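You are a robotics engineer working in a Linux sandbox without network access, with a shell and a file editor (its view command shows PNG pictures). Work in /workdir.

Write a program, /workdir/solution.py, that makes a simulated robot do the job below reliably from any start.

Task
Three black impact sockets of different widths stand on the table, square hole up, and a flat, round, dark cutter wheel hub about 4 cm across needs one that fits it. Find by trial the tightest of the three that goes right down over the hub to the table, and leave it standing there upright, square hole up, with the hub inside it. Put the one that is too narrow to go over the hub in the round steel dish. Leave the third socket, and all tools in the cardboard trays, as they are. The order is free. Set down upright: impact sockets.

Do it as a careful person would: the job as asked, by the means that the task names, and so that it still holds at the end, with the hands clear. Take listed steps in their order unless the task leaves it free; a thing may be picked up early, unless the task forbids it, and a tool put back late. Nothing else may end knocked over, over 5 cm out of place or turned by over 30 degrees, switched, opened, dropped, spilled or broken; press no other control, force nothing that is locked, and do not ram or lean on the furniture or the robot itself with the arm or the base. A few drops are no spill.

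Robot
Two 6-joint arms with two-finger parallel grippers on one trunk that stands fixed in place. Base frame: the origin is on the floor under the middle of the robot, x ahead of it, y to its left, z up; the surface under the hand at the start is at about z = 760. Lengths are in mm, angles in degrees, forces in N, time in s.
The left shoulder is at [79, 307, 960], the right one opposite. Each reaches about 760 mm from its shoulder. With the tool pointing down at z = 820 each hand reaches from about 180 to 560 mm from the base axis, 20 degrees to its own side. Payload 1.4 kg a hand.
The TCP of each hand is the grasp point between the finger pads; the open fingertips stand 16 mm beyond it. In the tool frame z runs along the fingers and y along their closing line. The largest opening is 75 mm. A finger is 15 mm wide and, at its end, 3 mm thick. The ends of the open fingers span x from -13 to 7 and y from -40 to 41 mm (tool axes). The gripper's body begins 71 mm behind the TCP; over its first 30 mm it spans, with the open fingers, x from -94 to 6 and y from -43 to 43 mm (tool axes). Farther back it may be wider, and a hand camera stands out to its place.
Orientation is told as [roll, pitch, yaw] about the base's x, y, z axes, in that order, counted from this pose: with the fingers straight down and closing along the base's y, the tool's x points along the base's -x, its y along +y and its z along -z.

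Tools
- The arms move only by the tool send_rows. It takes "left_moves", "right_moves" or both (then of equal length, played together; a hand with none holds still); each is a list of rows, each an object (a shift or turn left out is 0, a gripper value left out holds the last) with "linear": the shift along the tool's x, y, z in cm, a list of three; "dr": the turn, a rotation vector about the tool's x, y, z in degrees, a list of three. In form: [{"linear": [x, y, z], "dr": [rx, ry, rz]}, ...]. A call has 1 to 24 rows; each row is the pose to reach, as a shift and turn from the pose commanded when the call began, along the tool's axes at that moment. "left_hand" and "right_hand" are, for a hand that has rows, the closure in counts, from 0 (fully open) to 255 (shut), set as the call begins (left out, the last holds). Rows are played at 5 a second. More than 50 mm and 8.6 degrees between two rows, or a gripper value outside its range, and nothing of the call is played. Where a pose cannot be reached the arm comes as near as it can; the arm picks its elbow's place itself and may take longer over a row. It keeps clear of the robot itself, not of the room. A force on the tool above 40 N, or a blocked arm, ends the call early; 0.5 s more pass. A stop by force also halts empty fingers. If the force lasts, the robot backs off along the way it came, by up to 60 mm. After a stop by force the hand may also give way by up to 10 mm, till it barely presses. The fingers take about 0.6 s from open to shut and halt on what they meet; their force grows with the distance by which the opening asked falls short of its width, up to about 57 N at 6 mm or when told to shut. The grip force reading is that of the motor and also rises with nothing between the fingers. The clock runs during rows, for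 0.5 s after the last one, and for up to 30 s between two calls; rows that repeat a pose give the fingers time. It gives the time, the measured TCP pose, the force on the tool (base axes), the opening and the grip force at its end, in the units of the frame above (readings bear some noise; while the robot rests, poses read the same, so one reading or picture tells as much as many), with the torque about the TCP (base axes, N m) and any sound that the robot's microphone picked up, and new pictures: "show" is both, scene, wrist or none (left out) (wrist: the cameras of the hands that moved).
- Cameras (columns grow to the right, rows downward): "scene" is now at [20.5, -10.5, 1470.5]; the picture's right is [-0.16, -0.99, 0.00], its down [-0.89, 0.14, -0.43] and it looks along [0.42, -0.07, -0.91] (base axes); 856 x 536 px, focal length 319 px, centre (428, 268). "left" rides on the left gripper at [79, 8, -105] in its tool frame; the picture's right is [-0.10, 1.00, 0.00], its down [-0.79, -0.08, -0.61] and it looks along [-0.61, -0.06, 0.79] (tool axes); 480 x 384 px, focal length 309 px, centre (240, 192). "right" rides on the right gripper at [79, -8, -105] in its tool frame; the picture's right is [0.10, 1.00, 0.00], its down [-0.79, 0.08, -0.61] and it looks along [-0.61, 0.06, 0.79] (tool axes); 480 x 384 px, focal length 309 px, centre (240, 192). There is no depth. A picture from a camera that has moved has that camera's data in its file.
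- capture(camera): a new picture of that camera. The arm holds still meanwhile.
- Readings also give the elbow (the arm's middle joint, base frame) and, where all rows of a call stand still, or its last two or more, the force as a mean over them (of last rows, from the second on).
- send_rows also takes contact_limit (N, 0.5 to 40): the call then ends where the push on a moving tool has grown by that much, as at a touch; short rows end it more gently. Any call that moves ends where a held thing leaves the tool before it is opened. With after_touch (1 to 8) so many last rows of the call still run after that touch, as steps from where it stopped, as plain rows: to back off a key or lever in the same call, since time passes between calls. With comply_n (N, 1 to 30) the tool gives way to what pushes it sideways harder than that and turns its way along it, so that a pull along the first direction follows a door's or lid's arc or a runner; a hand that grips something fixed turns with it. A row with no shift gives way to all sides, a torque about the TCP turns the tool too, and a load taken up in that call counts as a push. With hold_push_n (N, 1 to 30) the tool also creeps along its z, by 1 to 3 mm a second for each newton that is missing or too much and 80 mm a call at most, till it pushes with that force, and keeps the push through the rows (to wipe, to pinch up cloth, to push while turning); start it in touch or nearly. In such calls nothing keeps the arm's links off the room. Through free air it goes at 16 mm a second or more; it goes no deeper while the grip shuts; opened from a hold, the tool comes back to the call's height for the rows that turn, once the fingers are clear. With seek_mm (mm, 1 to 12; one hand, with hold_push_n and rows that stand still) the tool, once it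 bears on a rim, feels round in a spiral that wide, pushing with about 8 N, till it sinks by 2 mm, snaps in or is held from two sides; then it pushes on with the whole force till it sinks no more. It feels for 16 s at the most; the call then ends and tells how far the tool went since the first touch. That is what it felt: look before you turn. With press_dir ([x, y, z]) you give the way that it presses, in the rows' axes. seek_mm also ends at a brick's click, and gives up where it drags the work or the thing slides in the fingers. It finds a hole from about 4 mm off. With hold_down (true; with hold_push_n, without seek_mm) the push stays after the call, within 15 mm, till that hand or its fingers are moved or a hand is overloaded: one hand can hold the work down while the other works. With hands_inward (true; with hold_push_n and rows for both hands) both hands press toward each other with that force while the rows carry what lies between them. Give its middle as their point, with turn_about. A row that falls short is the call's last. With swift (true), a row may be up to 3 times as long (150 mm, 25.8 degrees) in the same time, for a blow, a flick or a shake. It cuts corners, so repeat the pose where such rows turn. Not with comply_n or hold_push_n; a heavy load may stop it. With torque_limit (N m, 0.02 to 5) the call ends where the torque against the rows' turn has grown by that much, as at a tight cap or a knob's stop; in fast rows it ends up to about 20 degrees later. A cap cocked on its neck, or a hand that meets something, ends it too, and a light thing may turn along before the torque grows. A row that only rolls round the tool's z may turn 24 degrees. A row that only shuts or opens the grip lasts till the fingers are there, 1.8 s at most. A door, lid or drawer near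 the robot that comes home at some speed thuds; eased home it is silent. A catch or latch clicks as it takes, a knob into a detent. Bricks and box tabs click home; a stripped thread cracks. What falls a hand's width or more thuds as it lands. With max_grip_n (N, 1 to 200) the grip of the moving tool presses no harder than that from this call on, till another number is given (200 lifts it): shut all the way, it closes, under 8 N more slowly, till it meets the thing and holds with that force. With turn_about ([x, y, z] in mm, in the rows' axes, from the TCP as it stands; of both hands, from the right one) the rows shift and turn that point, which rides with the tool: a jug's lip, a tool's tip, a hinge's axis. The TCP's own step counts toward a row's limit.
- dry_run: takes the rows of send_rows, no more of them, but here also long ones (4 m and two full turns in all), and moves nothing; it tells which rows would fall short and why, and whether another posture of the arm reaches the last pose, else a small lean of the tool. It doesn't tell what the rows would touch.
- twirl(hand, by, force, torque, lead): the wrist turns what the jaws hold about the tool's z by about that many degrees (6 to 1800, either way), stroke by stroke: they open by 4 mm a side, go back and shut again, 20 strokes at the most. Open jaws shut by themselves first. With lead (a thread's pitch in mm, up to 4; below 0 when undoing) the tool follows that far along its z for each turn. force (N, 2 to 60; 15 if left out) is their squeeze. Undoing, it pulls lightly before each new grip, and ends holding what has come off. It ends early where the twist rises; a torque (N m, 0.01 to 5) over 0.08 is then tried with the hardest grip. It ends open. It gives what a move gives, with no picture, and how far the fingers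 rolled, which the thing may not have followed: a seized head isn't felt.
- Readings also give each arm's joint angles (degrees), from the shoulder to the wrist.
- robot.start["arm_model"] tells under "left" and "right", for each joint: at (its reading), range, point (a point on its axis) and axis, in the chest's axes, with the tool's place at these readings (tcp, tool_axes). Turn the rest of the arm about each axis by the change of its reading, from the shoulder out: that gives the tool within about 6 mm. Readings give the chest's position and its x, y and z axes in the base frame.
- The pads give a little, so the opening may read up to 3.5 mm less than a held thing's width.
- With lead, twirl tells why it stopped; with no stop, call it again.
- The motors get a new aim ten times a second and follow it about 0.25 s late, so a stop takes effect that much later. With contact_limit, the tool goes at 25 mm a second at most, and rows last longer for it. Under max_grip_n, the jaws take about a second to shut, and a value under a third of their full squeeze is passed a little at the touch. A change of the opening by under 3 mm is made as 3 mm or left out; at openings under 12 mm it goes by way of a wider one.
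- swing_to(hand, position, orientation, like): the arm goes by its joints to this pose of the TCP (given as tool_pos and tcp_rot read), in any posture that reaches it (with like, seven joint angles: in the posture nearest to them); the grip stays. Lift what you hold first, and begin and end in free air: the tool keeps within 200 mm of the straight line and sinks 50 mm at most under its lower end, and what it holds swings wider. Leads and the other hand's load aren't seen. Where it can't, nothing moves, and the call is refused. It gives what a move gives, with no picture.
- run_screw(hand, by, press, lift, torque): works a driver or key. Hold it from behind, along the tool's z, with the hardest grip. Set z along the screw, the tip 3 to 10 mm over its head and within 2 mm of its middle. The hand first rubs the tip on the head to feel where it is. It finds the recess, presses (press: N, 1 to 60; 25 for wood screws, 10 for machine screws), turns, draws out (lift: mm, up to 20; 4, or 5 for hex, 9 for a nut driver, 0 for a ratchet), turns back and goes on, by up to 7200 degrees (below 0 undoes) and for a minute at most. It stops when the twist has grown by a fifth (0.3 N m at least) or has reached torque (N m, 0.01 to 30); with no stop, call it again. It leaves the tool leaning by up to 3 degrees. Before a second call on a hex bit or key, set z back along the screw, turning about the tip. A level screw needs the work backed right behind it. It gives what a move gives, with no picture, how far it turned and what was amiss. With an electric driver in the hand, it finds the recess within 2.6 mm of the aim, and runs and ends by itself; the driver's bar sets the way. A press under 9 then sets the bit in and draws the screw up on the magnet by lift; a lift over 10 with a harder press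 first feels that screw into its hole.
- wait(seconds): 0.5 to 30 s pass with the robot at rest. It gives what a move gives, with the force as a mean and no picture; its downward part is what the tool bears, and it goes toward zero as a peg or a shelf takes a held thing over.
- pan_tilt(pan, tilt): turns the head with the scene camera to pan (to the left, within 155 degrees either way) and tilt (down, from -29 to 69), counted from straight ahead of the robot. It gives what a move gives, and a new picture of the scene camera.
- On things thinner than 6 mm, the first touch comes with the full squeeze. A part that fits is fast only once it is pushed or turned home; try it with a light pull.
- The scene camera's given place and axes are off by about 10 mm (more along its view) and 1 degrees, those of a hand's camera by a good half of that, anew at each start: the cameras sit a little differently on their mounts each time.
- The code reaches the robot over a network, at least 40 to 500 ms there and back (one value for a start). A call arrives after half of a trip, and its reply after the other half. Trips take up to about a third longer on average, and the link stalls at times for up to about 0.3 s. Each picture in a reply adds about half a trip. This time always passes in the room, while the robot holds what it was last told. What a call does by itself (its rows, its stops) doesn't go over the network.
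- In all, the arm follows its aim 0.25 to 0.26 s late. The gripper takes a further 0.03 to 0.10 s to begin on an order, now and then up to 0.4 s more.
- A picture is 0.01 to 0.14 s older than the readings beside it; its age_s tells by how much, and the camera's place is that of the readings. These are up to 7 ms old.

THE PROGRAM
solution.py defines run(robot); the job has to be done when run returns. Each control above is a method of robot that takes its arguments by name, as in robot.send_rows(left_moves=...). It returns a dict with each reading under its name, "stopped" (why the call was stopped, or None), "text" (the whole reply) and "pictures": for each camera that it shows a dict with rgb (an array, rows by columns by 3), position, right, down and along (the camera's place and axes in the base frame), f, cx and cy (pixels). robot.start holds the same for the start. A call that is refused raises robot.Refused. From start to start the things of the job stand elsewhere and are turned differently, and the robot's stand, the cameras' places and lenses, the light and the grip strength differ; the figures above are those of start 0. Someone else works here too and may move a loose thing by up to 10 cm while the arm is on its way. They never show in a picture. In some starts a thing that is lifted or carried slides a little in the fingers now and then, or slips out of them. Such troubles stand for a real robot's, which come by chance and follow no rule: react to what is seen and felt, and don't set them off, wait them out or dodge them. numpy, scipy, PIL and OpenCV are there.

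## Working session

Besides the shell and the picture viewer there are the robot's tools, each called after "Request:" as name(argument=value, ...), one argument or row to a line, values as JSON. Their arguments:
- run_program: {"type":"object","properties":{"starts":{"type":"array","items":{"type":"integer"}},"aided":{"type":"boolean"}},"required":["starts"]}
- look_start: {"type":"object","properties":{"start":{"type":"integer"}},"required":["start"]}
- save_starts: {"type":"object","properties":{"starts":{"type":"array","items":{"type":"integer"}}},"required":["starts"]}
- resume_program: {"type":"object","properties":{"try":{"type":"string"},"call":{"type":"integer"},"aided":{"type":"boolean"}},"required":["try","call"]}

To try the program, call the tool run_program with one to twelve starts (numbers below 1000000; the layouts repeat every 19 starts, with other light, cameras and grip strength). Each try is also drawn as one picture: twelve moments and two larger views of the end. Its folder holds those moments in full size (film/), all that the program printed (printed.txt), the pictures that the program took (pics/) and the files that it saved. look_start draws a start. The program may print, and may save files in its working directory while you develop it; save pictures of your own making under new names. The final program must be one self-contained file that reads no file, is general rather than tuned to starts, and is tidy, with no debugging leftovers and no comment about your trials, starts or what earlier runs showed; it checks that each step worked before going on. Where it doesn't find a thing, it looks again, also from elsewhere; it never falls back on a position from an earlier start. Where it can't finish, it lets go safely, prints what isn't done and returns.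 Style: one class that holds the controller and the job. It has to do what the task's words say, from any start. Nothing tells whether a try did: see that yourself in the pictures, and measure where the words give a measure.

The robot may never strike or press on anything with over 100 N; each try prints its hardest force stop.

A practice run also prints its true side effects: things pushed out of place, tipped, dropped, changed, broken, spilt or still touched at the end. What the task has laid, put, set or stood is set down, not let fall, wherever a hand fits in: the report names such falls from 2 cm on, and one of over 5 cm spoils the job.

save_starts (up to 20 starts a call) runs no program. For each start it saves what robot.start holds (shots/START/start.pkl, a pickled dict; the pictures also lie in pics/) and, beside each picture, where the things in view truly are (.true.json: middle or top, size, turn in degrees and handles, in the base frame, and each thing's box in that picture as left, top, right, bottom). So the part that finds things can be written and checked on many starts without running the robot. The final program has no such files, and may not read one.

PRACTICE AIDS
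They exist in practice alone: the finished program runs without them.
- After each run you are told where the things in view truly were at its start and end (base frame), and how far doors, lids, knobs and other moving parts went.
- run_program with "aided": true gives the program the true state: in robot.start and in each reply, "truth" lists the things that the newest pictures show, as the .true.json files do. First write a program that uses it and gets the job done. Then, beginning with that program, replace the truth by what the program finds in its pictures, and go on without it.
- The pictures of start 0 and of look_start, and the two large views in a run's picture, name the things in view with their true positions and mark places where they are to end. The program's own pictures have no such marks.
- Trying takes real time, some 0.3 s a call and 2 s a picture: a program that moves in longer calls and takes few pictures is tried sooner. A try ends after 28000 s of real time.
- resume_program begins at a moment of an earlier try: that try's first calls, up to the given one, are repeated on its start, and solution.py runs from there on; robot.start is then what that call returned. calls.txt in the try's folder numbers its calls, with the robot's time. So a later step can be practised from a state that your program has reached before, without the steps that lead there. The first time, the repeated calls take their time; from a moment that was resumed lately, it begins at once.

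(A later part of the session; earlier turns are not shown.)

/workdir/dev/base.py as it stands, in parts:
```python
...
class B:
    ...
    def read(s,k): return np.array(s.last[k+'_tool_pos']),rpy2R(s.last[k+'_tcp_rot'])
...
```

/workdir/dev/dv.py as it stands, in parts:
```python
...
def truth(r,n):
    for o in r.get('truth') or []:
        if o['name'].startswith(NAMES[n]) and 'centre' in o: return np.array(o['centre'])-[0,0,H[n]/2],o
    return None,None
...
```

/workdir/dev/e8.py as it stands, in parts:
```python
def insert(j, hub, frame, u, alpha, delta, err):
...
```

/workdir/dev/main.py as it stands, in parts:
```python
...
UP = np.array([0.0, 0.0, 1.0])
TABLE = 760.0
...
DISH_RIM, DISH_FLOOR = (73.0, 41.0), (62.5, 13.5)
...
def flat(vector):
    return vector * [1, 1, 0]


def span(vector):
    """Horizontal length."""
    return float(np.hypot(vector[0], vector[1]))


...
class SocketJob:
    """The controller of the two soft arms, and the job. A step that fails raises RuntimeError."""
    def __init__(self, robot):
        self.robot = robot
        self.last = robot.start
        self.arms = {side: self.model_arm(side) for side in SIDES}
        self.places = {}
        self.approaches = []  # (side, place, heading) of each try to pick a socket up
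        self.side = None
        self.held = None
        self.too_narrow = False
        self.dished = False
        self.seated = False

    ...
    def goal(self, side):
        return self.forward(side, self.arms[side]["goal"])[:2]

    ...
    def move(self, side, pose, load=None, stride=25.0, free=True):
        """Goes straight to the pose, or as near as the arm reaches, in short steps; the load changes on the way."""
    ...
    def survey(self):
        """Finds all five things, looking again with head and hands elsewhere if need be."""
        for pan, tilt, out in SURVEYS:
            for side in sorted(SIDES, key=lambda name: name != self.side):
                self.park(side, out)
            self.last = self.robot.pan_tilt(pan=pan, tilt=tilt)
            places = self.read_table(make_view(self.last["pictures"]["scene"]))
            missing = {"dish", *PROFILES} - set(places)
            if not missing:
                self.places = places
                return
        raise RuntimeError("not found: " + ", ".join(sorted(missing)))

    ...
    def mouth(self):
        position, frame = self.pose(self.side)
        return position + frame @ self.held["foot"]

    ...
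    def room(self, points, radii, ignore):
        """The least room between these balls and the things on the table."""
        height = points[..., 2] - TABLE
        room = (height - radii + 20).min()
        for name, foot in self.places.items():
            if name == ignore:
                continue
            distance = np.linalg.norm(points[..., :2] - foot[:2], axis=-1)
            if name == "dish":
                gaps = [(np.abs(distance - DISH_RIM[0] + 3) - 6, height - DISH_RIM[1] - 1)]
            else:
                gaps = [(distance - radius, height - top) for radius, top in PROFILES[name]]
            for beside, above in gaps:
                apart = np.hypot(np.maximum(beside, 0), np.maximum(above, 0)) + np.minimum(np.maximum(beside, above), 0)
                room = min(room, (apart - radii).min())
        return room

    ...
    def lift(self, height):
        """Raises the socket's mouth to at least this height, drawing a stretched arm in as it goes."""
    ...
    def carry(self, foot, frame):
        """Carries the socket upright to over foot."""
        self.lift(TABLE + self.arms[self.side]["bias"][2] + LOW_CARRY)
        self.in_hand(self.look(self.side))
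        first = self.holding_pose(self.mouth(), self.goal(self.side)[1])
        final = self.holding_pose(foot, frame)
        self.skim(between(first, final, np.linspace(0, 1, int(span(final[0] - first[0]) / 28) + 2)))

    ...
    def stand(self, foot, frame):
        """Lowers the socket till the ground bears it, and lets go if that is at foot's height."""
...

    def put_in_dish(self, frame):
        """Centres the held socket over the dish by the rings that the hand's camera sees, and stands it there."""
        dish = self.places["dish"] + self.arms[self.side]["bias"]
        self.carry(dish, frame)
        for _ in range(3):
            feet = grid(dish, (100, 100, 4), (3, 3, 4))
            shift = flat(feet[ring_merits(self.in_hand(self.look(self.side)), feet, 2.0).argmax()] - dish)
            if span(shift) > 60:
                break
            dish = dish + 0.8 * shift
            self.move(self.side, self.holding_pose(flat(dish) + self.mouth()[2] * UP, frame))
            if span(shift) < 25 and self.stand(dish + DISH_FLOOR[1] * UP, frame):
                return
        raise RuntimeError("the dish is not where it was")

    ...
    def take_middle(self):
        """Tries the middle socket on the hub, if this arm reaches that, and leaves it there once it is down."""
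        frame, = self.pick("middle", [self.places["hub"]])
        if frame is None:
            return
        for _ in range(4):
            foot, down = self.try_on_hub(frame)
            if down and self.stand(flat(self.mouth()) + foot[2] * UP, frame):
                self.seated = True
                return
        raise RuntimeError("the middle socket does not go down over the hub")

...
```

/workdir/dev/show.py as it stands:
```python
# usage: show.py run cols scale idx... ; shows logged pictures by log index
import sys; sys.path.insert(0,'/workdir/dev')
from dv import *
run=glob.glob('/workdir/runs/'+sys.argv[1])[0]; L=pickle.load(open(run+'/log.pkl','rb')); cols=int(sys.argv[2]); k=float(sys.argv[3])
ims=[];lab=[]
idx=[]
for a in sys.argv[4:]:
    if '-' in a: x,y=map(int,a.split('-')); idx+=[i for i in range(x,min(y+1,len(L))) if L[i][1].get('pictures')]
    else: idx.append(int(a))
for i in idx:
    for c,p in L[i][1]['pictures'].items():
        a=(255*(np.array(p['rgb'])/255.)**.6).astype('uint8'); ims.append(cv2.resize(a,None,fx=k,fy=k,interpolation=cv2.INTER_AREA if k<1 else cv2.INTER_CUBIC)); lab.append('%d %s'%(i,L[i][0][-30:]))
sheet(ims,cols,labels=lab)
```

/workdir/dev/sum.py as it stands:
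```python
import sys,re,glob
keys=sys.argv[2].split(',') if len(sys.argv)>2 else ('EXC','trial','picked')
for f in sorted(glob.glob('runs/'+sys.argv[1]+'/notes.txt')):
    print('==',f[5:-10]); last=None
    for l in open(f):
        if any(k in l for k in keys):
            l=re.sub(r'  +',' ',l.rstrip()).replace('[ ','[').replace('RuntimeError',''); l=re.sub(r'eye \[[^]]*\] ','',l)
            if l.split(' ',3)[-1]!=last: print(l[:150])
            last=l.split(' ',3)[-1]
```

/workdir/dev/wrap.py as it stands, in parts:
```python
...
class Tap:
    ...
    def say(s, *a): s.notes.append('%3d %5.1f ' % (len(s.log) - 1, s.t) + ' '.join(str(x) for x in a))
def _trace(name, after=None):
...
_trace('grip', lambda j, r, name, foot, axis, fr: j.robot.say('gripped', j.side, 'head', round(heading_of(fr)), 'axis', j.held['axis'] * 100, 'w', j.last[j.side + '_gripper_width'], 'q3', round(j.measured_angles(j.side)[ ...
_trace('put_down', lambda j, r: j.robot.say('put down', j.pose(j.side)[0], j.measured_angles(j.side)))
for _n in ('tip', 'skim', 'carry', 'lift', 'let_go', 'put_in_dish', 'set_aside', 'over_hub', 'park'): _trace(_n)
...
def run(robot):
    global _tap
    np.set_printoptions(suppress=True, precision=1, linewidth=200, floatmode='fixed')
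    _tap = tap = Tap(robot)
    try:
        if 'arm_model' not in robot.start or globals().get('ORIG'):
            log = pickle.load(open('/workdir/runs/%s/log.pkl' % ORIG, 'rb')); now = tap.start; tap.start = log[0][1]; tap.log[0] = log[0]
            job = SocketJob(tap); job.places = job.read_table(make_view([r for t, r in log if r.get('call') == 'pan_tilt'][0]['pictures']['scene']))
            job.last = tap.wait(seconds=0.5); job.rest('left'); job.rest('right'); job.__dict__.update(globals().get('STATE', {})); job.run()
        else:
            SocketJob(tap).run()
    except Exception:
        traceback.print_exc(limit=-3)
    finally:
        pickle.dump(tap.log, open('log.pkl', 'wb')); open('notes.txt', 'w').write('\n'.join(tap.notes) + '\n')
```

```bash
cd /workdir; python dev/sum.py '035*' 'locate,first,plan,EXC,gripped,stood,trial,put down' | head -70 | cut -c1-180
```

```text
== 035_start7
 4 88.2 plan right pitch 55 [17, 28, -1]
 11 97.5 locate narrow d [21.7 27.1 -3.8] ax [-29.6 48.9 -4.4] sup 0.87 m 0.68 n 68 true [499.0 -307.0 771.0]
 11 97.5 locate narrow d [13.4 21.4 -4.0] ax [-29.9 48.7 -4.4] sup 0.87 m 0.68 n 68 true [499.0 -307.0 771.0]
 11 97.5 locate narrow d [9.9 13.4 -4.9] ax [-30.7 48.2 -4.2] sup 0.84 m 0.62 n 68 true [499.0 -307.0 771.0]
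 11 97.5 locate narrow d [26.5 27.8 -7.5] ax [33.9 -46.1 1.5] sup 0.64 m 0.43 n 62 true [499.0 -307.0 771.0]
 11 97.5 locate narrow d [-26.0 7.8 5.0] ax [0.3 -8.4 -56.7] sup 0.74 m 0.52 n 48 true [499.0 -307.0 771.0]
 11 97.5 first right narrow axis [-51.7 85.4 -5.2] bias [16.7 27.2 -4.9] true [499.0 -307.0 771.0] 94
 23 112.5 locate narrow d [9.2 -38.2 -9.9] ax [-10.4 23.8 51.1] sup 0.74 m 0.48 n 63 true [499.0 -307.0 771.0]
 23 112.5 locate narrow d [17.7 -38.8 -17.9] ax [-9.9 23.0 51.5] sup 0.72 m 0.49 n 61 true [499.0 -307.0 771.0]
 23 112.5 locate narrow d [13.3 -31.2 -17.0] ax [-10.5 24.1 50.9] sup 0.72 m 0.50 n 61 true [499.0 -307.0 771.0]
 23 112.5 locate narrow d [6.1 -32.4 -17.5] ax [-10.9 24.0 50.9] sup 0.76 m 0.51 n 65 true [499.0 -307.0 771.0]
 23 112.5 locate narrow d [1.5 -38.8 -17.4] ax [-10.5 23.8 51.0] sup 0.73 m 0.51 n 63 true [499.0 -307.0 771.0]
 23 112.5 locate narrow d [5.5 -45.9 -17.7] ax [-10.1 23.3 51.4] sup 0.74 m 0.51 n 63 true [499.0 -307.0 771.0]
 23 112.5 locate narrow d [14.1 -46.8 -18.7] ax [-9.5 22.2 51.9] sup 0.76 m 0.50 n 64 true [499.0 -307.0 771.0]
 23 112.5 locate narrow d [-1.7 -9.9 -3.5] ax [-28.9 49.4 -1.7] sup 0.98 m 0.83 n 82 true [499.0 -307.0 771.0]
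 23 112.5 locate narrow d [-10.8 -15.9 -3.5] ax [-28.9 49.4 -1.7] sup 0.98 m 0.83 n 81 true [499.0 -307.0 771.0]
 23 112.5 locate narrow d [8.3 -62.7 -40.0] ax [8.9 -53.1 -19.7] sup 0.75 m 0.56 n 48 true [499.0 -307.0 771.0]
 23 112.5 locate narrow d [3.8 -34.2 -2.8] ax [27.6 -49.6 -7.6] sup 0.63 m 0.44 n 62 true [499.0 -307.0 771.0]
 23 112.5 locate narrow d [-1.5 -19.1 -19.4] ax [14.6 -21.0 -51.3] sup 0.69 m 0.48 n 57 true [499.0 -307.0 771.0]
 23 112.5 first right narrow axis [-50.4 86.2 -5.2] bias [12.6 13.8 -4.8] true [499.0 -307.0 771.0] 94
 27 119.2 locate narrow d [-1.3 -0.2 0.5] ax [-28.9 49.3 -3.5] sup 0.89 m 0.74 n 68 true [499.0 -307.0 771.0]
 30 121.8 locate narrow d [0.0 -0.7 0.5] ax [-28.9 49.4 -3.0] sup 0.95 m 0.85 n 69 true [499.0 -307.0 771.0]
 33 124.5 locate narrow d [-0.5 -0.4 -0.1] ax [-29.0 49.3 -2.7] sup 0.99 m 0.85 n 66 true [499.0 -307.0 771.0]
 36 127.0 locate narrow d [-0.1 0.3 1.0] ax [-29.2 49.2 -3.1] sup 0.98 m 0.86 n 62 true [499.0 -307.0 771.0]
 39 131.3 gripped right head -63 axis [74.0 -0.0 -67.3] w 49.6 q3 101
 75 166.5 put down [469.9 -95.1 827.3] [41.9 56.5 67.1 64.7 120.2 -80.3]
 95 185.7 plan right pitch 44 [22, 28, -1]
102 194.6 locate narrow d [-20.4 2.7 1.1] ax [-0.2 -1.2 57.3] sup 1.00 m 0.93 n 87 true [473.0 -121.0 760.0]
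102 194.6 first right narrow axis [0.0 0.0 100.0] bias [-10.4 13.5 -4.2] true [473.0 -121.0 760.0] 0
102 194.6 plan right pitch 44 [22, 28, -1]
106 198.4 locate narrow none true [512.0 -158.0 760.0]
106 198.4 EXC /pick/grip ('the narrow socket is not where it was')
115 208.1 plan right pitch 44 [16, 28, -1]
122 217.3 locate narrow d [0.0 1.1 -0.6] ax [-0.4 -0.1 57.3] sup 1.00 m 0.95 n 87 true [512.0 -158.0 760.0]
122 217.3 first right narrow axis [0.0 0.0 100.0] bias [-11.3 14.5 -5.8] true [512.0 -158.0 760.0] 0
122 217.3 plan right pitch 44 [16, 28, -1]
126 221.2 locate narrow d [1.1 -4.6 2.2] ax [0.7 0.6 57.3] sup 1.00 m 0.90 n 89 true [512.0 -158.0 760.0]
129 223.8 locate narrow d [-0.2 -2.1 0.7] ax [-0.3 -0.2 57.3] sup 0.99 m 0.83 n 88 true [512.0 -158.0 760.0]
132 226.5 locate narrow d [0.4 -0.9 0.3] ax [-0.5 -0.4 57.3] sup 0.92 m 0.73 n 82 true [512.0 -158.0 760.0]
135 229.1 locate narrow d [0.0 -1.0 0.3] ax [-0.7 -0.2 57.3] sup 0.85 m 0.66 n 76 true [512.0 -158.0 760.0]
140 234.8 gripped right head 16 axis [-68.9 0.2 -72.5] w 47.7 q3 116
167 257.5 trial False [6.9 3.3 13.3] true [505.0 -48.0 774.0] 1 hub [509.0 -46.0 760.0]
199 287.4 locate narrow d [1.5 3.6 -0.4] ax [-3.0 0.4 57.2] sup 0.85 m 0.67 n 63 true [515.0 -298.0 774.0]
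199 287.4 locate narrow d [9.2 3.6 -7.6] ax [-1.8 0.5 57.3] sup 0.78 m 0.61 n 62 true [515.0 -298.0 774.0]
199 287.4 locate narrow d [5.1 10.7 -7.6] ax [-2.0 0.5 57.3] sup 0.78 m 0.62 n 62 true [515.0 -298.0 774.0]
199 287.4 locate narrow d [-2.8 10.7 -7.7] ax [-2.5 0.4 57.2] sup 0.78 m 0.63 n 62 true [515.0 -298.0 774.0]
199 287.4 locate narrow d [-6.8 3.6 -7.7] ax [-2.8 0.4 57.2] sup 0.78 m 0.63 n 62 true [515.0 -298.0 774.0]
199 287.4 locate narrow d [-2.8 -3.4 -7.7] ax [-2.5 0.5 57.2] sup 0.78 m 0.62 n 62 true [515.0 -298.0 774.0]
199 287.4 locate narrow d [5.2 -3.4 -7.6] ax [-2.1 0.5 57.3] sup 0.78 m 0.62 n 62 true [515.0 -298.0 774.0]
199 287.4 stood True aim [519.3 -299.8 771.8] true {'middle': ([540.0, 70.0, 760.0], 0), 'narrow': ([515.0, -298.0, 774.0], 0)}
208 298.6 plan left pitch 44 [-26, -37]
216 307.9 locate middle d [-9.3 -3.9 -1.3] ax [0.5 0.9 57.3] sup 1.00 m 0.96 n 83 true [540.0 70.0 760.0]
216 307.9 first left middle axis [-0.0 -0.0 100.0] bias [-8.3 -2.2 -1.3] true [540.0 70.0 760.0] 0
216 307.9 plan left pitch 44 [-26, -37]
220 311.8 locate middle d [-0.2 1.0 1.4] ax [-0.4 0.2 57.3] sup 1.00 m 0.92 n 83 true [540.0 70.0 760.0]
223 314.4 locate middle d [0.3 2.5 0.7] ax [-0.2 0.0 57.3] sup 1.00 m 0.86 n 84 true [540.0 70.0 760.0]
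226 317.1 locate middle d [0.3 2.1 0.8] ax [-0.1 0.1 57.3] sup 0.99 m 0.84 n 83 true [540.0 70.0 760.0]
229 319.7 locate middle d [0.1 0.3 0.3] ax [-0.3 0.1 57.3] sup 0.96 m 0.79 n 81 true [540.0 70.0 760.0]
235 326.3 gripped left head -26 axis [-70.2 0.3 -71.2] w 57.9 q3 97
267 353.3 trial True [0.9 -0.2 4.0] true [509.0 -45.0 764.0] 1 hub [510.0 -46.0 760.0]
279 365.6 locate middle d [-0.7 -2.4 -2.7] ax [0.1 0.1 57.3] sup 1.00 m 0.90 n 84 true [510.0 -46.0 760.0]
279 365.6 stood True aim [515.7 -49.8 765.0] true {'middle': ([510.0, -46.0, 760.0], 0), 'narrow': ([515.0, -298.0, 774.0], 0)}
```

```bash
cd /workdir; cat > dev/e16.py <<'E'

_dish = SocketJob.put_in_dish; _n = []
def _d(self, frame):
    _dish(self, frame)
    if not _n: _n.append(1); raise RuntimeError("test: pick it up again")
SocketJob.put_in_dish = _d
_try = SocketJob.try_on_hub
def _t(self, frame):
    hub, down = _try(self, frame)
    if down:
        p, f = self.goal(self.side); self.move(self.side, (p + [-35, 65, 0], f), stride=10, free=False); self.places['hub'] = self.places['hub'] + [-35, 65, 0]
    return hub, down
SocketJob.try_on_hub = _t
ROUNDS = 9
E
cat dev/main.py dev/wrap.py dev/e16.py > solution.py
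```

```text
(no output)
```

Request:
run_program(
  starts=[4,8],
  aided=true,
)

```text
start 4: the program ran to its end; ended at 246 s after 272 calls; force stops 0; side effects: f cutter wheel hub was pushed out of place; picture: runs/036_start4/film.png
truly, at the start (base frame, mm): large impact socket middle [540.0, 120.0, 788.0], turned -90.0 degrees; cutter wheel hub middle [500.0, 0.0, 767.0], turned -90.0 degrees; loose impact socket middle [560.0, -100.0, 788.0], turned -90.0 degrees; dish top [510.0, -250.0, 774.0], turned -90.0 degrees; giant impact socket middle [500.0, 270.0, 802.0], turned -90.0 degrees; steel parts dish middle [510.0, -250.0, 781.0], turned -90.0 degrees; coin middle [630.0, -190.0, 761.0], turned -90.0 degrees; lot ticket middle [680.0, -280.0, 760.0], turned -90.0 degrees; steel flat bar middle [450.0, -570.0, 764.0], turned -90.0 degrees
truly, at the end (base frame, mm): large impact socket middle [473.0, 70.0, 788.0], turned -103.0 degrees; loose impact socket middle [512.0, -249.0, 802.0], turned -86.0 degrees; dish top [510.0, -250.0, 774.0], turned -90.0 degrees; giant impact socket middle [500.0, 270.0, 802.0], turned -90.0 degrees; steel flat bar middle [450.0, -570.0, 764.0], turned -90.0 degrees; steel parts dish middle [510.0, -250.0, 781.0], turned -90.0 degrees; vice jaw middle [375.0, -760.0, 830.0], slid to 0.0 (shut 0.0, open 80.0); vice screw bar middle [301.0, -760.0, 806.0], turned to 0.0 degrees (shut 0.0, open 200.0); oily rag middle [669.0, -533.0, 761.0], its own corners [[551.0, -413.0, 761.0], [550.0, -651.0, 761.0], [783.0, -656.0, 761.0], [790.0, -416.0, 761.0]], 100% lying open; oil sprayer trigger middle [623.0, -780.0, 985.0], turned to -0.0 degrees (shut 0.0, open 20.0)
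truly, parts that move: vice jaw slides from 0 (shut) to 80 (open) mm: 0 at the start, 0 to 0 on the way, 0 at the end; vice screw bar turns from 0 (shut) to 200 (open) degrees: 0 at the start, 0 to 0 on the way, 0 at the end; oil sprayer trigger turns from 0 (shut) to 20 (open) degrees: -0 at the start, -0 to -0 on the way, -0 at the end; pliers handle turns from 0 (shut) to 32 (open) degrees: 1.2 at the start, 1.2 to 1.2 on the way, 1.2 at the end
Starting over: the narrow socket is not where it was
Starting over: test: pick it up again
Done: the narrowest socket stands in the dish, the next one over the hub.

start 8: the program ran to its end; ended at 335 s after 381 calls; force stops 0; side effects: none; picture: runs/036_start8/film.png
truly, at the start (base frame, mm): large impact socket middle [690.0, 70.0, 788.0], turned -90.0 degrees; cutter wheel hub middle [650.0, -50.0, 767.0], turned -90.0 degrees; loose impact socket middle [710.0, -150.0, 788.0], turned -90.0 degrees; dish top [660.0, -300.0, 774.0], turned -90.0 degrees; giant impact socket middle [650.0, 220.0, 802.0], turned -90.0 degrees; steel parts dish middle [660.0, -300.0, 781.0], turned -90.0 degrees
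truly, at the end (base frame, mm): large impact socket middle [682.0, 68.0, 788.0], turned -96.0 degrees; cutter wheel hub middle [660.0, -47.0, 767.0], turned -93.0 degrees; loose impact socket middle [661.0, -303.0, 802.0], turned -145.0 degrees; dish top [660.0, -300.0, 774.0], turned -90.0 degrees; giant impact socket middle [650.0, 220.0, 802.0], turned -90.0 degrees; steel flat bar middle [600.0, -620.0, 764.0], turned -90.0 degrees; steel parts dish middle [660.0, -300.0, 781.0], turned -90.0 degrees
truly, parts that move: vice jaw slides from 0 (shut) to 80 (open) mm: 0 at the start, 0 to 0 on the way, 0 at the end; vice screw bar turns from 0 (shut) to 200 (open) degrees: 0 at the start, 0 to 0 on the way, 0 at the end; pliers handle turns from 0 (shut) to 32 (open) degrees: 1.2 at the start, 0.8 to 1.2 on the way, 0.8 at the end; pliers handle turns from 0 (shut) to 32 (open) degrees: 1.2 at the start, 1.2 to 1.2 on the way, 1.2 at the end; pliers handle turns from 0 (shut) to 32 (open) degrees: 0.8 at the start, 0.8 to 0.8 on the way, 0.8 at the end; spray bottle trigger turns from 0 (shut) to 20 (open) degrees: -0 at the start, -0 to -0 on the way, -0 at the end
Starting over: the narrow socket is not where it was
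Starting over: test: pick it up again
Starting over: the dish is not where it was
Starting over: the socket left the fingers
Starting over: the socket left the fingers
Not done: no socket stands over the hub.
```

```bash
cd /workdir; python dev/sum.py '036*' 'first,plan,EXC,gripped,stood,trial,put down' | head -70 | cut -c1-180
```

```text
== 036_start4
 11 10.1 plan right pitch 44 [12, 35, 6]
 19 19.3 first right narrow axis [-0.0 0.0 100.0] bias [15.0 -0.4 -3.7] true [560.0 -100.0 760.0] 0
 19 19.3 plan right pitch 44 [12, 35, 6]
 23 22.9 EXC /pick/grip ('the narrow socket is not where it was')
 32 31.6 plan right pitch 44 [18, 34, 6]
 40 40.8 first right narrow axis [0.0 0.0 100.0] bias [15.7 1.2 -3.5] true [544.0 -46.0 760.0] 0
 40 40.8 plan right pitch 44 [18, 34, 6]
 58 56.6 gripped right head 18 axis [-71.1 -0.9 -70.3] w 47.9 q3 91
 82 74.8 trial False [5.5 4.7 13.3] true [504.0 3.0 774.0] 3 hub [509.0 6.0 760.0]
114 102.0 stood True aim [511.7 -249.4 774.0] true {'middle': ([540.0, 120.0, 760.0], 0), 'narrow': ([506.0, -250.0, 774.0], 0)}
123 112.0 plan right pitch 44 [6, 6]
129 119.3 first right narrow axis [0.0 0.0 100.0] bias [14.3 -0.5 -5.2] true [506.0 -250.0 774.0] 0
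129 119.3 plan right pitch 44 [6, 6]
150 139.8 gripped right head 6 axis [-68.6 0.5 -72.8] w 44.2 q3 120
179 163.9 stood True aim [510.7 -249.6 768.9] true {'middle': ([540.0, 120.0, 760.0], 0), 'narrow': ([512.0, -249.0, 774.0], 0)}
188 173.8 plan left pitch 44 [-21, -34]
195 181.6 first left middle axis [0.0 -0.0 100.0] bias [14.6 -5.2 -3.4] true [540.0 120.0 760.0] 0
195 181.6 plan left pitch 44 [-21, -34]
214 197.9 gripped left head -21 axis [-69.3 0.6 -72.1] w 58.0 q3 103
243 219.9 trial True [0.6 -0.6 3.7] true [509.0 5.0 763.0] 0 hub [510.0 4.0 760.0]
262 236.5 stood True aim [480.8 68.7 760.7] true {'middle': ([473.0, 70.0, 760.0], 0), 'narrow': ([512.0, -249.0, 774.0], 0)}
== 036_start8
 11 10.1 plan right pitch 52 [12, 22, -2]
 19 18.8 first right narrow axis [0.0 0.0 100.0] bias [7.1 23.2 -13.3] true [710.0 -150.0 760.0] 0
 19 18.8 plan right pitch 55 [12, 22, -2]
 23 22.4 EXC /pick/grip ('the narrow socket is not where it was')
 33 31.2 plan right pitch 48 [27, 22, -2]
 41 40.2 first right narrow axis [-0.0 0.0 100.0] bias [6.6 20.7 -13.5] true [628.0 -114.0 760.0] 0
 41 40.2 plan right pitch 48 [27, 22, -2]
 59 54.9 gripped right head 27 axis [-75.8 -0.5 -65.3] w 44.1 q3 72
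 90 77.0 trial False [8.8 2.9 14.9] true [656.0 -49.0 774.0] 1 hub [660.0 -47.0 760.0]
134 111.8 stood True aim [669.9 -303.8 761.3] true {'middle': ([690.0, 70.0, 760.0], 0), 'narrow': ([663.0, -305.0, 774.0], 0)}
143 121.3 plan right pitch 44 [-23, -2]
150 128.6 first right narrow axis [0.0 0.0 100.0] bias [12.0 23.3 -8.7] true [663.0 -305.0 774.0] 0
150 128.6 plan right pitch 44 [-3, -2]
168 146.6 gripped right head -3 axis [-73.7 -0.8 -67.5] w 44.1 q3 65
174 150.5 EXC /put_in_dish ('the dish is not where it was')
207 176.8 stood True aim [641.6 -117.5 747.1] true {'middle': ([690.0, 70.0, 760.0], 0), 'narrow': ([634.0, -114.0, 760.0], 0)}
217 185.8 plan right pitch 44 [7, -22]
225 194.3 first right narrow axis [-0.0 -0.0 100.0] bias [9.2 18.1 -12.7] true [634.0 -114.0 760.0] 0
225 194.3 plan right pitch 44 [7, -22]
243 209.9 gripped right head 7 axis [-71.6 -0.4 -69.8] w 44.5 q3 60
281 240.1 stood True aim [662.8 -302.9 762.4] true {'middle': ([690.0, 70.0, 760.0], 0), 'narrow': ([661.0, -303.0, 774.0], 0)}
289 248.9 plan left pitch 55 [-21, None]
298 258.9 first left middle axis [0.0 -0.0 100.0] bias [6.1 10.4 1.5] true [690.0 70.0 760.0] 0
298 258.9 plan left pitch 52 [-21, None]
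320 276.9 gripped left head -21 axis [-78.4 1.4 -62.0] w 56.6 q3 51
323 281.4 EXC /set_aside/carry/lift/move/swing ('the socket left the fingers')
335 291.8 plan left pitch 55 [-1, -31]
344 301.7 first left middle axis [0.0 0.0 100.0] bias [6.7 12.5 5.0] true [689.0 71.0 760.0] 0
344 301.7 plan left pitch 55 [-1, None]
363 317.6 gripped left head -1 axis [-82.1 -0.0 -57.2] w 56.6 q3 55
370 325.2 EXC /set_aside/carry/skim/move/swing ('the socket left the fingers')
```

```bash
cd /workdir; python - <<'E'
import sys; sys.path.insert(0,'/workdir/dev')
from dv import *
for run in sorted(glob.glob('runs/0[123]*')):
    try: L=pickle.load(open(run+'/log.pkl','rb'))
    except Exception: continue
    P=[truth(r,'hub')[1] for t,r in L]; P=[p for p in P if p is not None]
    if P:
        k=[x for x in P[0] if 'turn' in x or 'yaw' in x][0]
        d=(P[-1][k]-P[0][k]+180)%360-180
        if abs(d)>6: print(run[5:],'%.0f'%d,end='; ')
print(P[0])
E
python dev/show.py 036_start8 2 1.3 170-174 117-130; awk '$1>=168 && $1<=176' runs/036_start8/notes.txt | cut -c1-200
```

```text
012_start0 14; 012_start4 -14; 013_start0 -13; 023_start46 14; 032_start46 16; 036_start4 -13; {'name': 'cutter wheel hub', 'centre': [650.0, -50.0, 767.0], 'size': [39.0, 39.0, 14.0], 'yaw': -90.0, 'tilt': 0, 'foot_top_z': [760.0, 774.0]}
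168 146.6 gripped right head -3 axis [-73.7  -0.8 -67.5] w 44.1 q3 65
168 146.6 picked eye [-3.8 -3.1  2.4] bend [-3.9 -1.9  3.0] bias [  8.0  22.1 -12.9] w 44.1 q3 65
170 147.7   inhand [ 3.3 -0.4 -1.0] tilt [ 2.2 -0.5] true [ 662.0 -304.0  774.0] 0 mouth [ 671.3 -304.4  762.9]
174 150.5   inhand [ 3.9 -0.3 -1.6] tilt [-0.5  0.2] true [ 653.0 -302.0  775.0] 2 mouth [ 662.0 -300.0  763.2]
174 150.5 EXC /put_in_dish RuntimeError('the dish is not where it was')
176 152.0   inhand [ 3.9 -0.3 -1.6] tilt [-0.6  0.2] true [ 653.0 -302.0  775.0] 2 mouth [ 661.9 -299.9  763.2]
```

View /tmp/m.png

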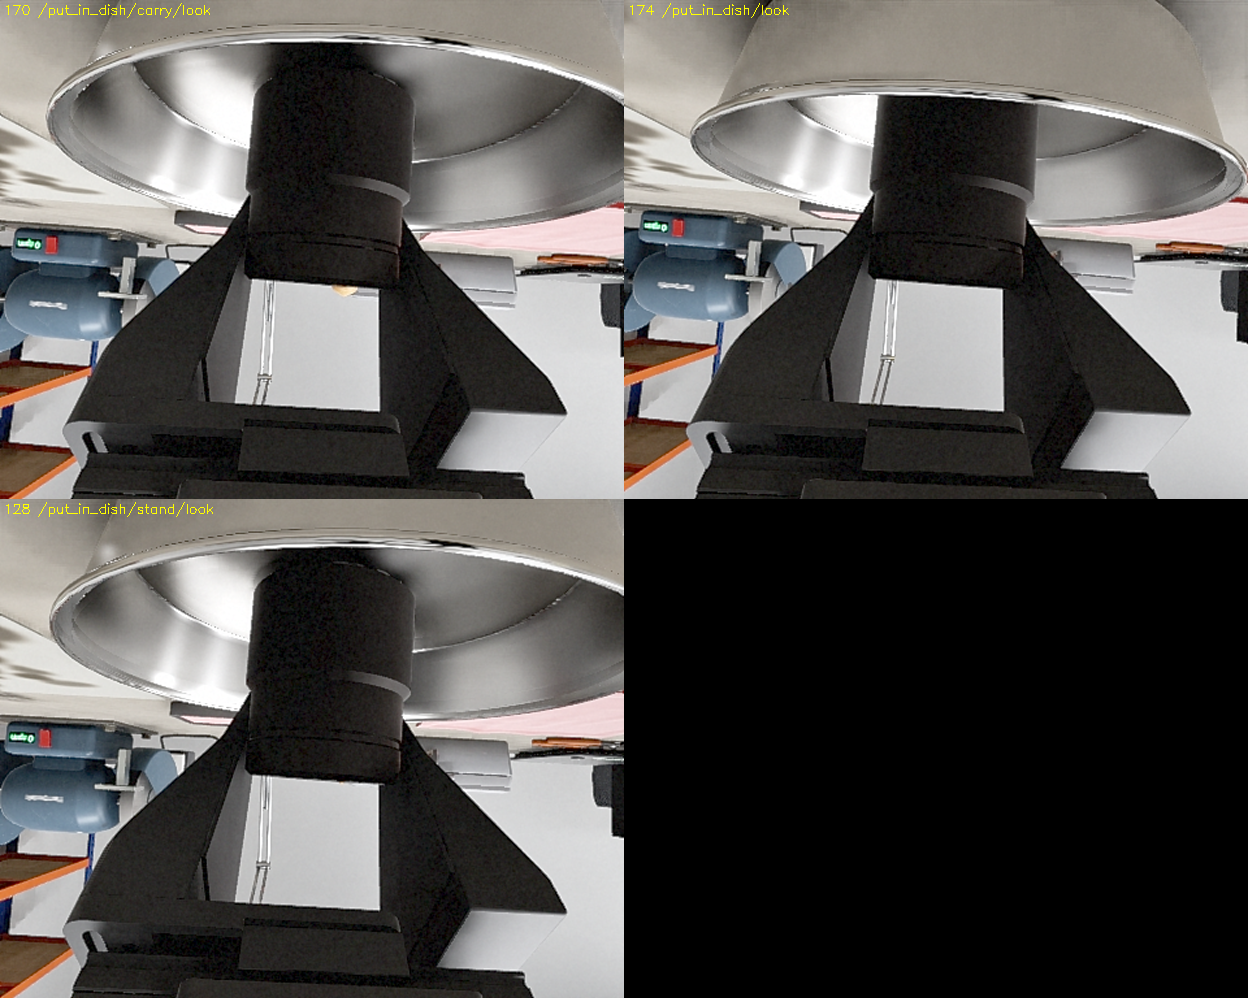

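```bash
cd /workdir; python - <<'E'
s=open('dev/main.py').read()
s=s.replace('''                gaps = [(np.abs(distance - DISH_RIM[0] + 3) - 6, height - DISH_RIM[1] - 1)]
''','''                gaps = [(np.abs(distance - DISH_RIM[0] + 3) - 6, height - DISH_RIM[1] - 1),
                        (distance - DISH_FLOOR[0], height - DISH_FLOOR[1])]
''')
s=s.replace('''        self.carry(dish, frame)
        for _ in range(3):
''','''        self.carry(dish, frame)
        self.lift(dish[2] + DISH_RIM[1] + 10)
        for _ in range(3):
''')
s=s.replace('''            if down and self.stand(flat(self.mouth()) + foot[2] * UP, frame):
                self.seated = True
                return
''','''            if down and self.stand(self.slide_home() + foot[2] * UP, frame):
                self.places["hub"], self.seated = flat(self.places["middle"]) + TABLE * UP, True
                return
''')
s=s.replace('''    def put_in_dish(self, frame):''','''    def slide_home(self):
        """Slides the hub back inside the socket, if it has been pushed far; gives their place on the table."""
        way = flat(self.hub_home + self.arms[self.side]["bias"] - self.mouth())
        if span(way) > 28:
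            position, frame = self.goal(self.side)
            self.move(self.side, (position + way, frame), stride=10, free=False)
        return flat(self.mouth())

    def put_in_dish(self, frame):''')
s=s.replace('''        self.places = {}
        self.approaches''','''        self.places = {}
        self.hub_home = None
        self.approaches''')
s=s.replace('''                self.places = places
                return
''','''                self.hub_home = self.hub_home if self.places else places["hub"]
                self.places = places
                return
''')
open('dev/main.py','w').write(s)
w=open('dev/wrap.py').read()
w=w.replace("job.last = tap.wait(seconds=0.5);","job.hub_home = job.places['hub']; job.last = tap.wait(seconds=0.5);")
w=w.replace("_trace('put_down'","_trace('slide_home', lambda j, r: j.robot.say('slide', r - flat(j.hub_home + j.arms[j.side]['bias'])))\n_trace('put_down'")
open('dev/wrap.py','w').write(w)
E
cat dev/main.py dev/wrap.py > solution.py; cat dev/sum.py
```

```text
import sys,re,glob
keys=sys.argv[2].split(',') if len(sys.argv)>2 else ('EXC','trial','picked')
for f in sorted(glob.glob('runs/'+sys.argv[1]+'/notes.txt')):
    print('==',f[5:-10]); last=None
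    for l in open(f):
        if any(k in l for k in keys):
            l=re.sub(r'  +',' ',l.rstrip()).replace('[ ','[').replace('RuntimeError',''); l=re.sub(r'eye \[[^]]*\] ','',l)
            if l.split(' ',3)[-1]!=last: print(l[:150])
            last=l.split(' ',3)[-1]
```

Request:
run_program(
  starts=[2,21,40,8,15,3,6,9],
  aided=true,
)

```text
start 2: the program ran to its end; ended at 222 s after 257 calls; force stops 0; side effects: none; picture: runs/037_start2/film.png
truly, at the start (base frame, mm): large impact socket middle [690.0, 170.0, 788.0], turned -90.0 degrees; cutter wheel hub middle [650.0, 50.0, 767.0], turned -90.0 degrees; loose impact socket middle [710.0, -50.0, 788.0], turned -90.0 degrees; dish top [660.0, -200.0, 774.0], turned -90.0 degrees; giant impact socket middle [650.0, 320.0, 802.0], turned -90.0 degrees; steel parts dish middle [660.0, -200.0, 781.0], turned -90.0 degrees
truly, at the end (base frame, mm): large impact socket middle [658.0, 55.0, 788.0], turned -100.0 degrees; loose impact socket middle [660.0, -203.0, 802.0], turned -105.0 degrees; dish top [660.0, -200.0, 774.0], turned -90.0 degrees; giant impact socket middle [650.0, 320.0, 802.0], turned -90.0 degrees; vice screw bar middle [451.0, -710.0, 806.0], turned to 0.0 degrees (shut 0.0, open 200.0); steel flat bar middle [600.0, -520.0, 764.0], turned -90.0 degrees; vice jaw middle [525.0, -710.0, 830.0], slid to 0.0 (shut 0.0, open 80.0)
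truly, parts that move: vice jaw slides from 0 (shut) to 80 (open) mm: 0 at the start, 0 to 0 on the way, 0 at the end; vice screw bar turns from 0 (shut) to 200 (open) degrees: 0 at the start, 0 to 0 on the way, 0 at the end; pliers handle turns from 0 (shut) to 32 (open) degrees: 1.2 at the start, 1.2 to 1.2 on the way, 1.2 at the end; cash box key turns from 0 (shut) to 90 (open) degrees: 0 at the start, 0 to 0 on the way, 0 at the end; oil sprayer trigger turns from 0 (shut) to 20 (open) degrees: -0 at the start, -0 to -0 on the way, -0 at the end
Starting over: the socket left the fingers
Done: the narrowest socket stands in the dish, the next one over the hub.

start 21: the program ran to its end; ended at 1510 s after 929 calls; force stops 0; side effects: socket tipped; socket was dropped, not set down; loose impact socket was let fall 5 cm into its place; picture: runs/037_start21/film.png
truly, at the start (base frame, mm): large impact socket middle [690.0, 170.0, 788.0], turned -90.0 degrees; cutter wheel hub middle [650.0, 50.0, 767.0], turned -90.0 degrees; loose impact socket middle [710.0, -50.0, 788.0], turned -90.0 degrees; dish top [660.0, -200.0, 774.0], turned -90.0 degrees; giant impact socket middle [650.0, 320.0, 802.0], turned -90.0 degrees
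truly, at the end (base frame, mm): large impact socket middle [661.0, 52.0, 788.0], turned -84.0 degrees; loose impact socket middle [659.0, -54.0, 785.0], turned 170.0 degrees; dish top [660.0, -201.0, 774.0], turned -90.0 degrees; giant impact socket middle [650.0, 320.0, 802.0], turned -90.0 degrees; vice screw bar middle [451.0, -710.0, 806.0], turned to 0.0 degrees (shut 0.0, open 200.0); steel flat bar middle [600.0, -520.0, 764.0], turned -90.0 degrees; vice jaw middle [525.0, -710.0, 830.0], slid to 0.0 (shut 0.0, open 80.0)
truly, parts that move: vice jaw slides from 0 (shut) to 80 (open) mm: 0 at the start, 0 to 0 on the way, 0 at the end; vice screw bar turns from 0 (shut) to 200 (open) degrees: 0 at the start, 0 to 0 on the way, 0 at the end; pliers handle turns from 0 (shut) to 32 (open) degrees: 1.2 at the start, 0.8 to 1.2 on the way, 1.2 at the end; oil sprayer trigger turns from 0 (shut) to 20 (open) degrees: -0 at the start, -0 to -0 on the way, -0 at the end
Starting over: the narrow socket is not where it was
Starting over: the socket left the fingers
Starting over: the narrow socket is not where it was
Starting over: the narrow socket is not where it was
Starting over: the narrow socket is not where it was
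Starting over: the narrow socket is not where it was
Starting over: the narrow socket is not where it was
Starting over: the narrow socket is not where it was
Starting over: the narrow socket is not where it was
Starting over: the socket left the fingers
Starting over: the socket left the fingers
Starting over: the narrow socket is not where it was
Starting over: the narrow socket is not where it was
Starting over: the narrow socket is not where it was
Starting over: the narrow socket is not where it was
Starting over: the narrow socket is not where it was
Not done: the socket that is too narrow does not stand in the dish.

start 40: the program ran to its end; ended at 354 s after 307 calls; force stops 0; side effects: none; picture: runs/037_start40/film.png
truly, at the start (base frame, mm): large impact socket middle [690.0, 170.0, 788.0], turned -90.0 degrees; cutter wheel hub middle [650.0, 50.0, 767.0], turned -90.0 degrees; loose impact socket middle [710.0, -50.0, 788.0], turned -90.0 degrees; dish top [660.0, -200.0, 774.0], turned -90.0 degrees; giant impact socket middle [650.0, 320.0, 802.0], turned -90.0 degrees
truly, at the end (base frame, mm): large impact socket middle [658.0, 52.0, 788.0], turned -103.0 degrees; loose impact socket middle [656.0, -200.0, 802.0], turned -109.0 degrees; dish top [660.0, -200.0, 774.0], turned -90.0 degrees; giant impact socket middle [650.0, 320.0, 802.0], turned -90.0 degrees; vice screw bar middle [451.0, -710.0, 806.0], turned to 0.0 degrees (shut 0.0, open 200.0); steel flat bar middle [600.0, -520.0, 764.0], turned -90.0 degrees; vice jaw middle [525.0, -710.0, 830.0], slid to 0.0 (shut 0.0, open 80.0)
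truly, parts that move: vice jaw slides from 0 (shut) to 80 (open) mm: 0 at the start, 0 to 0 on the way, 0 at the end; vice screw bar turns from 0 (shut) to 200 (open) degrees: 0 at the start, 0 to 0 on the way, 0 at the end; pliers handle turns from 0 (shut) to 32 (open) degrees: 1.2 at the start, 1.2 to 1.2 on the way, 1.2 at the end; cash box key turns from 0 (shut) to 90 (open) degrees: 0 at the start, 0 to 0 on the way, 0 at the end; oil sprayer trigger turns from 0 (shut) to 20 (open) degrees: -0 at the start, -0 to -0 on the way, -0 at the end
Starting over: the socket left the fingers
Starting over: the socket left the fingers
Done: the narrowest socket stands in the dish, the next one over the hub.

start 8: the program ran to its end; ended at 278 s after 317 calls; force stops 0; side effects: none; picture: runs/037_start8/film.png
truly, at the start (base frame, mm): large impact socket middle [690.0, 70.0, 788.0], turned -90.0 degrees; cutter wheel hub middle [650.0, -50.0, 767.0], turned -90.0 degrees; loose impact socket middle [710.0, -150.0, 788.0], turned -90.0 degrees; dish top [660.0, -300.0, 774.0], turned -90.0 degrees; giant impact socket middle [650.0, 220.0, 802.0], turned -90.0 degrees; steel parts dish middle [660.0, -300.0, 781.0], turned -90.0 degrees
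truly, at the end (base frame, mm): large impact socket middle [660.0, -43.0, 788.0], turned -101.0 degrees; cutter wheel hub middle [660.0, -44.0, 767.0], turned -86.0 degrees; loose impact socket middle [661.0, -299.0, 802.0], turned -81.0 degrees; dish top [660.0, -300.0, 774.0], turned -90.0 degrees; giant impact socket middle [650.0, 220.0, 802.0], turned -90.0 degrees; steel flat bar middle [600.0, -620.0, 764.0], turned -90.0 degrees; steel parts dish middle [660.0, -300.0, 781.0], turned -90.0 degrees; vice screw bar middle [451.0, -810.0, 806.0], turned to 0.0 degrees (shut 0.0, open 200.0)
truly, parts that move: pliers handle turns from 0 (shut) to 32 (open) degrees: 1.2 at the start, 1.2 to 1.2 on the way, 1.2 at the end; vice jaw slides from 0 (shut) to 80 (open) mm: 0 at the start, 0 to 0 on the way, 0 at the end; vice screw bar turns from 0 (shut) to 200 (open) degrees: 0 at the start, 0 to 0 on the way, 0 at the end
Starting over: the socket left the fingers
Done: the narrowest socket stands in the dish, the next one over the hub.

start 15: the program ran to its end; ended at 175 s after 194 calls; force stops 0; side effects: none; picture: runs/037_start15/film.png
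truly, at the start (base frame, mm): large impact socket middle [640.0, 170.0, 788.0], turned -90.0 degrees; cutter wheel hub middle [600.0, 50.0, 767.0], turned -90.0 degrees; loose impact socket middle [660.0, -50.0, 788.0], turned -90.0 degrees; dish top [610.0, -200.0, 774.0], turned -90.0 degrees; giant impact socket middle [600.0, 320.0, 802.0], turned -90.0 degrees; steel parts dish middle [610.0, -200.0, 781.0], turned -90.0 degrees
truly, at the end (base frame, mm): large impact socket middle [610.0, 52.0, 788.0], turned -102.0 degrees; loose impact socket middle [611.0, -197.0, 802.0], turned -92.0 degrees; dish top [610.0, -200.0, 774.0], turned -90.0 degrees; giant impact socket middle [600.0, 320.0, 802.0], turned -90.0 degrees; steel flat bar middle [550.0, -520.0, 764.0], turned -90.0 degrees; vice screw bar middle [401.0, -710.0, 806.0], turned to 0.0 degrees (shut 0.0, open 200.0); vice jaw middle [476.0, -710.0, 830.0], slid to 0.0 (shut 0.0, open 80.0)
truly, parts that move: vice screw bar turns from 0 (shut) to 200 (open) degrees: 0 at the start, 0 to 0 on the way, 0 at the end; vice jaw slides from 0 (shut) to 80 (open) mm: 0 at the start, 0 to 0 on the way, 0 at the end; pliers handle turns from 0 (shut) to 32 (open) degrees: 1.2 at the start, 1.2 to 1.2 on the way, 1.2 at the end; cash box key turns from 0 (shut) to 90 (open) degrees: 0 at the start, 0 to 0 on the way, 0 at the end; oil sprayer trigger turns from 0 (shut) to 20 (open) degrees: -0 at the start, -0 to -0 on the way, -0 at the end
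Done: the narrowest socket stands in the dish, the next one over the hub.

start 3: the program ran to its end; ended at 354 s after 291 calls; force stops 0; side effects: none; picture: runs/037_start3/film.png
truly, at the start (base frame, mm): large impact socket middle [540.0, 220.0, 788.0], turned -90.0 degrees; cutter wheel hub middle [500.0, 100.0, 767.0], turned -90.0 degrees; loose impact socket middle [560.0, 0.0, 788.0], turned -90.0 degrees; dish top [510.0, -150.0, 774.0], turned -90.0 degrees; giant impact socket middle [500.0, 370.0, 802.0], turned -90.0 degrees; steel parts dish middle [510.0, -150.0, 781.0], turned -90.0 degrees; coin middle [630.0, -90.0, 761.0], turned -90.0 degrees; lot ticket middle [680.0, -180.0, 760.0], turned -90.0 degrees; steel flat bar middle [450.0, -470.0, 764.0], turned -90.0 degrees
truly, at the end (base frame, mm): large impact socket middle [511.0, 93.0, 788.0], turned -106.0 degrees; loose impact socket middle [509.0, -154.0, 802.0], turned -103.0 degrees; dish top [510.0, -150.0, 774.0], turned -90.0 degrees; giant impact socket middle [500.0, 370.0, 802.0], turned -90.0 degrees; steel flat bar middle [450.0, -470.0, 764.0], turned -90.0 degrees; vice jaw middle [376.0, -660.0, 830.0], slid to 0.0 (shut 0.0, open 80.0); vice screw bar middle [301.0, -660.0, 806.0], turned to 0.0 degrees (shut 0.0, open 200.0); oil sprayer trigger middle [623.0, -680.0, 985.0], turned to -0.0 degrees (shut 0.0, open 20.0); steel bench block middle [670.0, 400.0, 771.0], turned -90.0 degrees; steel parts dish middle [510.0, -150.0, 781.0], turned -90.0 degrees; oily rag middle [669.0, -433.0, 761.0], its own corners [[551.0, -313.0, 761.0], [550.0, -551.0, 761.0], [784.0, -556.0, 761.0], [790.0, -316.0, 761.0]], 100% lying open; oil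 sprayer middle [660.0, -680.0, 895.0], turned 0.0 degrees
truly, parts that move: vice jaw slides from 0 (shut) to 80 (open) mm: 0 at the start, 0 to 0 on the way, 0 at the end; vice screw bar turns from 0 (shut) to 200 (open) degrees: 0 at the start, 0 to 0 on the way, 0 at the end; oil sprayer trigger turns from 0 (shut) to 20 (open) degrees: -0 at the start, -0 to -0 on the way, -0 at the end; pliers handle turns from 0 (shut) to 32 (open) degrees: 1.2 at the start, 1.2 to 1.2 on the way, 1.2 at the end
Starting over: the narrow socket is not where it was
Starting over: the hub is not where it was
Done: the narrowest socket stands in the dish, the next one over the hub.

start 6: the program ran to its end; ended at 956 s after 652 calls; force stops 0; side effects: socket tipped; picture: runs/037_start6/film.png
truly, at the start (base frame, mm): large impact socket middle [590.0, 270.0, 788.0], turned -90.0 degrees; cutter wheel hub middle [550.0, 150.0, 767.0], turned -90.0 degrees; loose impact socket middle [610.0, 50.0, 788.0], turned -90.0 degrees; dish top [560.0, -100.0, 774.0], turned -90.0 degrees; giant impact socket middle [550.0, 420.0, 802.0], turned -90.0 degrees; steel parts dish middle [560.0, -100.0, 781.0], turned -90.0 degrees
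truly, at the end (base frame, mm): large impact socket middle [595.0, 276.0, 788.0], turned -82.0 degrees; cutter wheel hub middle [550.0, 150.0, 767.0], turned -90.0 degrees; loose impact socket middle [526.0, 75.0, 785.0], turned 12.0 degrees; dish top [560.0, -100.0, 774.0], turned -90.0 degrees; giant impact socket middle [550.0, 420.0, 802.0], turned -90.0 degrees; vice jaw middle [425.0, -610.0, 830.0], slid to 0.0 (shut 0.0, open 80.0); vice screw bar middle [351.0, -610.0, 806.0], turned to 0.0 degrees (shut 0.0, open 200.0); steel flat bar middle [500.0, -420.0, 764.0], turned -90.0 degrees; oil sprayer trigger middle [673.0, -630.0, 985.0], turned to -0.0 degrees (shut 0.0, open 20.0)
truly, parts that move: vice screw bar turns from 0 (shut) to 200 (open) degrees: 0 at the start, 0 to 0 on the way, 0 at the end; oil sprayer trigger turns from 0 (shut) to 20 (open) degrees: -0 at the start, -0 to -0 on the way, -0 at the end; vice jaw slides from 0 (shut) to 80 (open) mm: 0 at the start, 0 to 0 on the way, 0 at the end; pliers handle turns from 0 (shut) to 32 (open) degrees: 1.2 at the start, 1.2 to 1.2 on the way, 1.2 at the end
Starting over: the narrow socket is not where it was
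Starting over: the socket left the fingers
Starting over: the narrow socket is not where it was
Starting over: the socket left the fingers
Starting over: the narrow socket is not where it was
Starting over: the narrow socket is not where it was
Starting over: the narrow socket is not where it was
Starting over: the narrow socket is not where it was
Starting over: the narrow socket is not where it was
Starting over: the narrow socket is not where it was
Starting over: the narrow socket is not where it was
Starting over: the narrow socket is not where it was
Starting over: the narrow socket is not where it was
Starting over: the narrow socket is not where it was
Starting over: the narrow socket is not where it was
Starting over: the narrow socket is not where it was
Not done: the socket that is too narrow does not stand in the dish.
Not done: no socket stands over the hub.

start 9: the program ran to its end; ended at 209 s after 195 calls; force stops 0; side effects: none; picture: runs/037_start9/film.png
truly, at the start (base frame, mm): large impact socket middle [490.0, 270.0, 788.0], turned -90.0 degrees; cutter wheel hub middle [450.0, 150.0, 767.0], turned -90.0 degrees; loose impact socket middle [510.0, 50.0, 788.0], turned -90.0 degrees; dish top [460.0, -100.0, 774.0], turned -90.0 degrees; giant impact socket middle [450.0, 420.0, 802.0], turned -90.0 degrees; steel parts dish middle [460.0, -100.0, 781.0], turned -90.0 degrees; coin middle [580.0, -40.0, 761.0], turned -90.0 degrees; lot ticket middle [630.0, -130.0, 760.0], turned -90.0 degrees; steel flat bar middle [400.0, -420.0, 764.0], turned -90.0 degrees
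truly, at the end (base frame, mm): large impact socket middle [466.0, 144.0, 788.0], turned -106.0 degrees; loose impact socket middle [461.0, -105.0, 802.0], turned -105.0 degrees; dish top [460.0, -100.0, 774.0], turned -90.0 degrees; giant impact socket middle [450.0, 420.0, 802.0], turned -90.0 degrees; vice jaw middle [325.0, -610.0, 830.0], slid to 0.0 (shut 0.0, open 80.0); steel flat bar middle [400.0, -420.0, 764.0], turned -90.0 degrees; vice screw bar middle [251.0, -610.0, 806.0], turned to 0.0 degrees (shut 0.0, open 200.0); oil sprayer trigger middle [573.0, -630.0, 985.0], turned to -0.0 degrees (shut 0.0, open 20.0); oil sprayer middle [610.0, -630.0, 895.0], turned 0.0 degrees; steel bench block middle [620.0, 450.0, 771.0], turned -90.0 degrees; oily rag middle [619.0, -383.0, 761.0], its own corners [[501.0, -263.0, 761.0], [500.0, -501.0, 761.0], [733.0, -506.0, 761.0], [740.0, -266.0, 761.0]], 100% lying open
truly, parts that move: oil sprayer trigger turns from 0 (shut) to 20 (open) degrees: -0 at the start, -0 to -0 on the way, -0 at the end; vice jaw slides from 0 (shut) to 80 (open) mm: 0 at the start, 0 to 0 on the way, 0 at the end; vice screw bar turns from 0 (shut) to 200 (open) degrees: 0 at the start, 0 to 0 on the way, 0 at the end
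Done: the narrowest socket stands in the dish, the next one over the hub.
```

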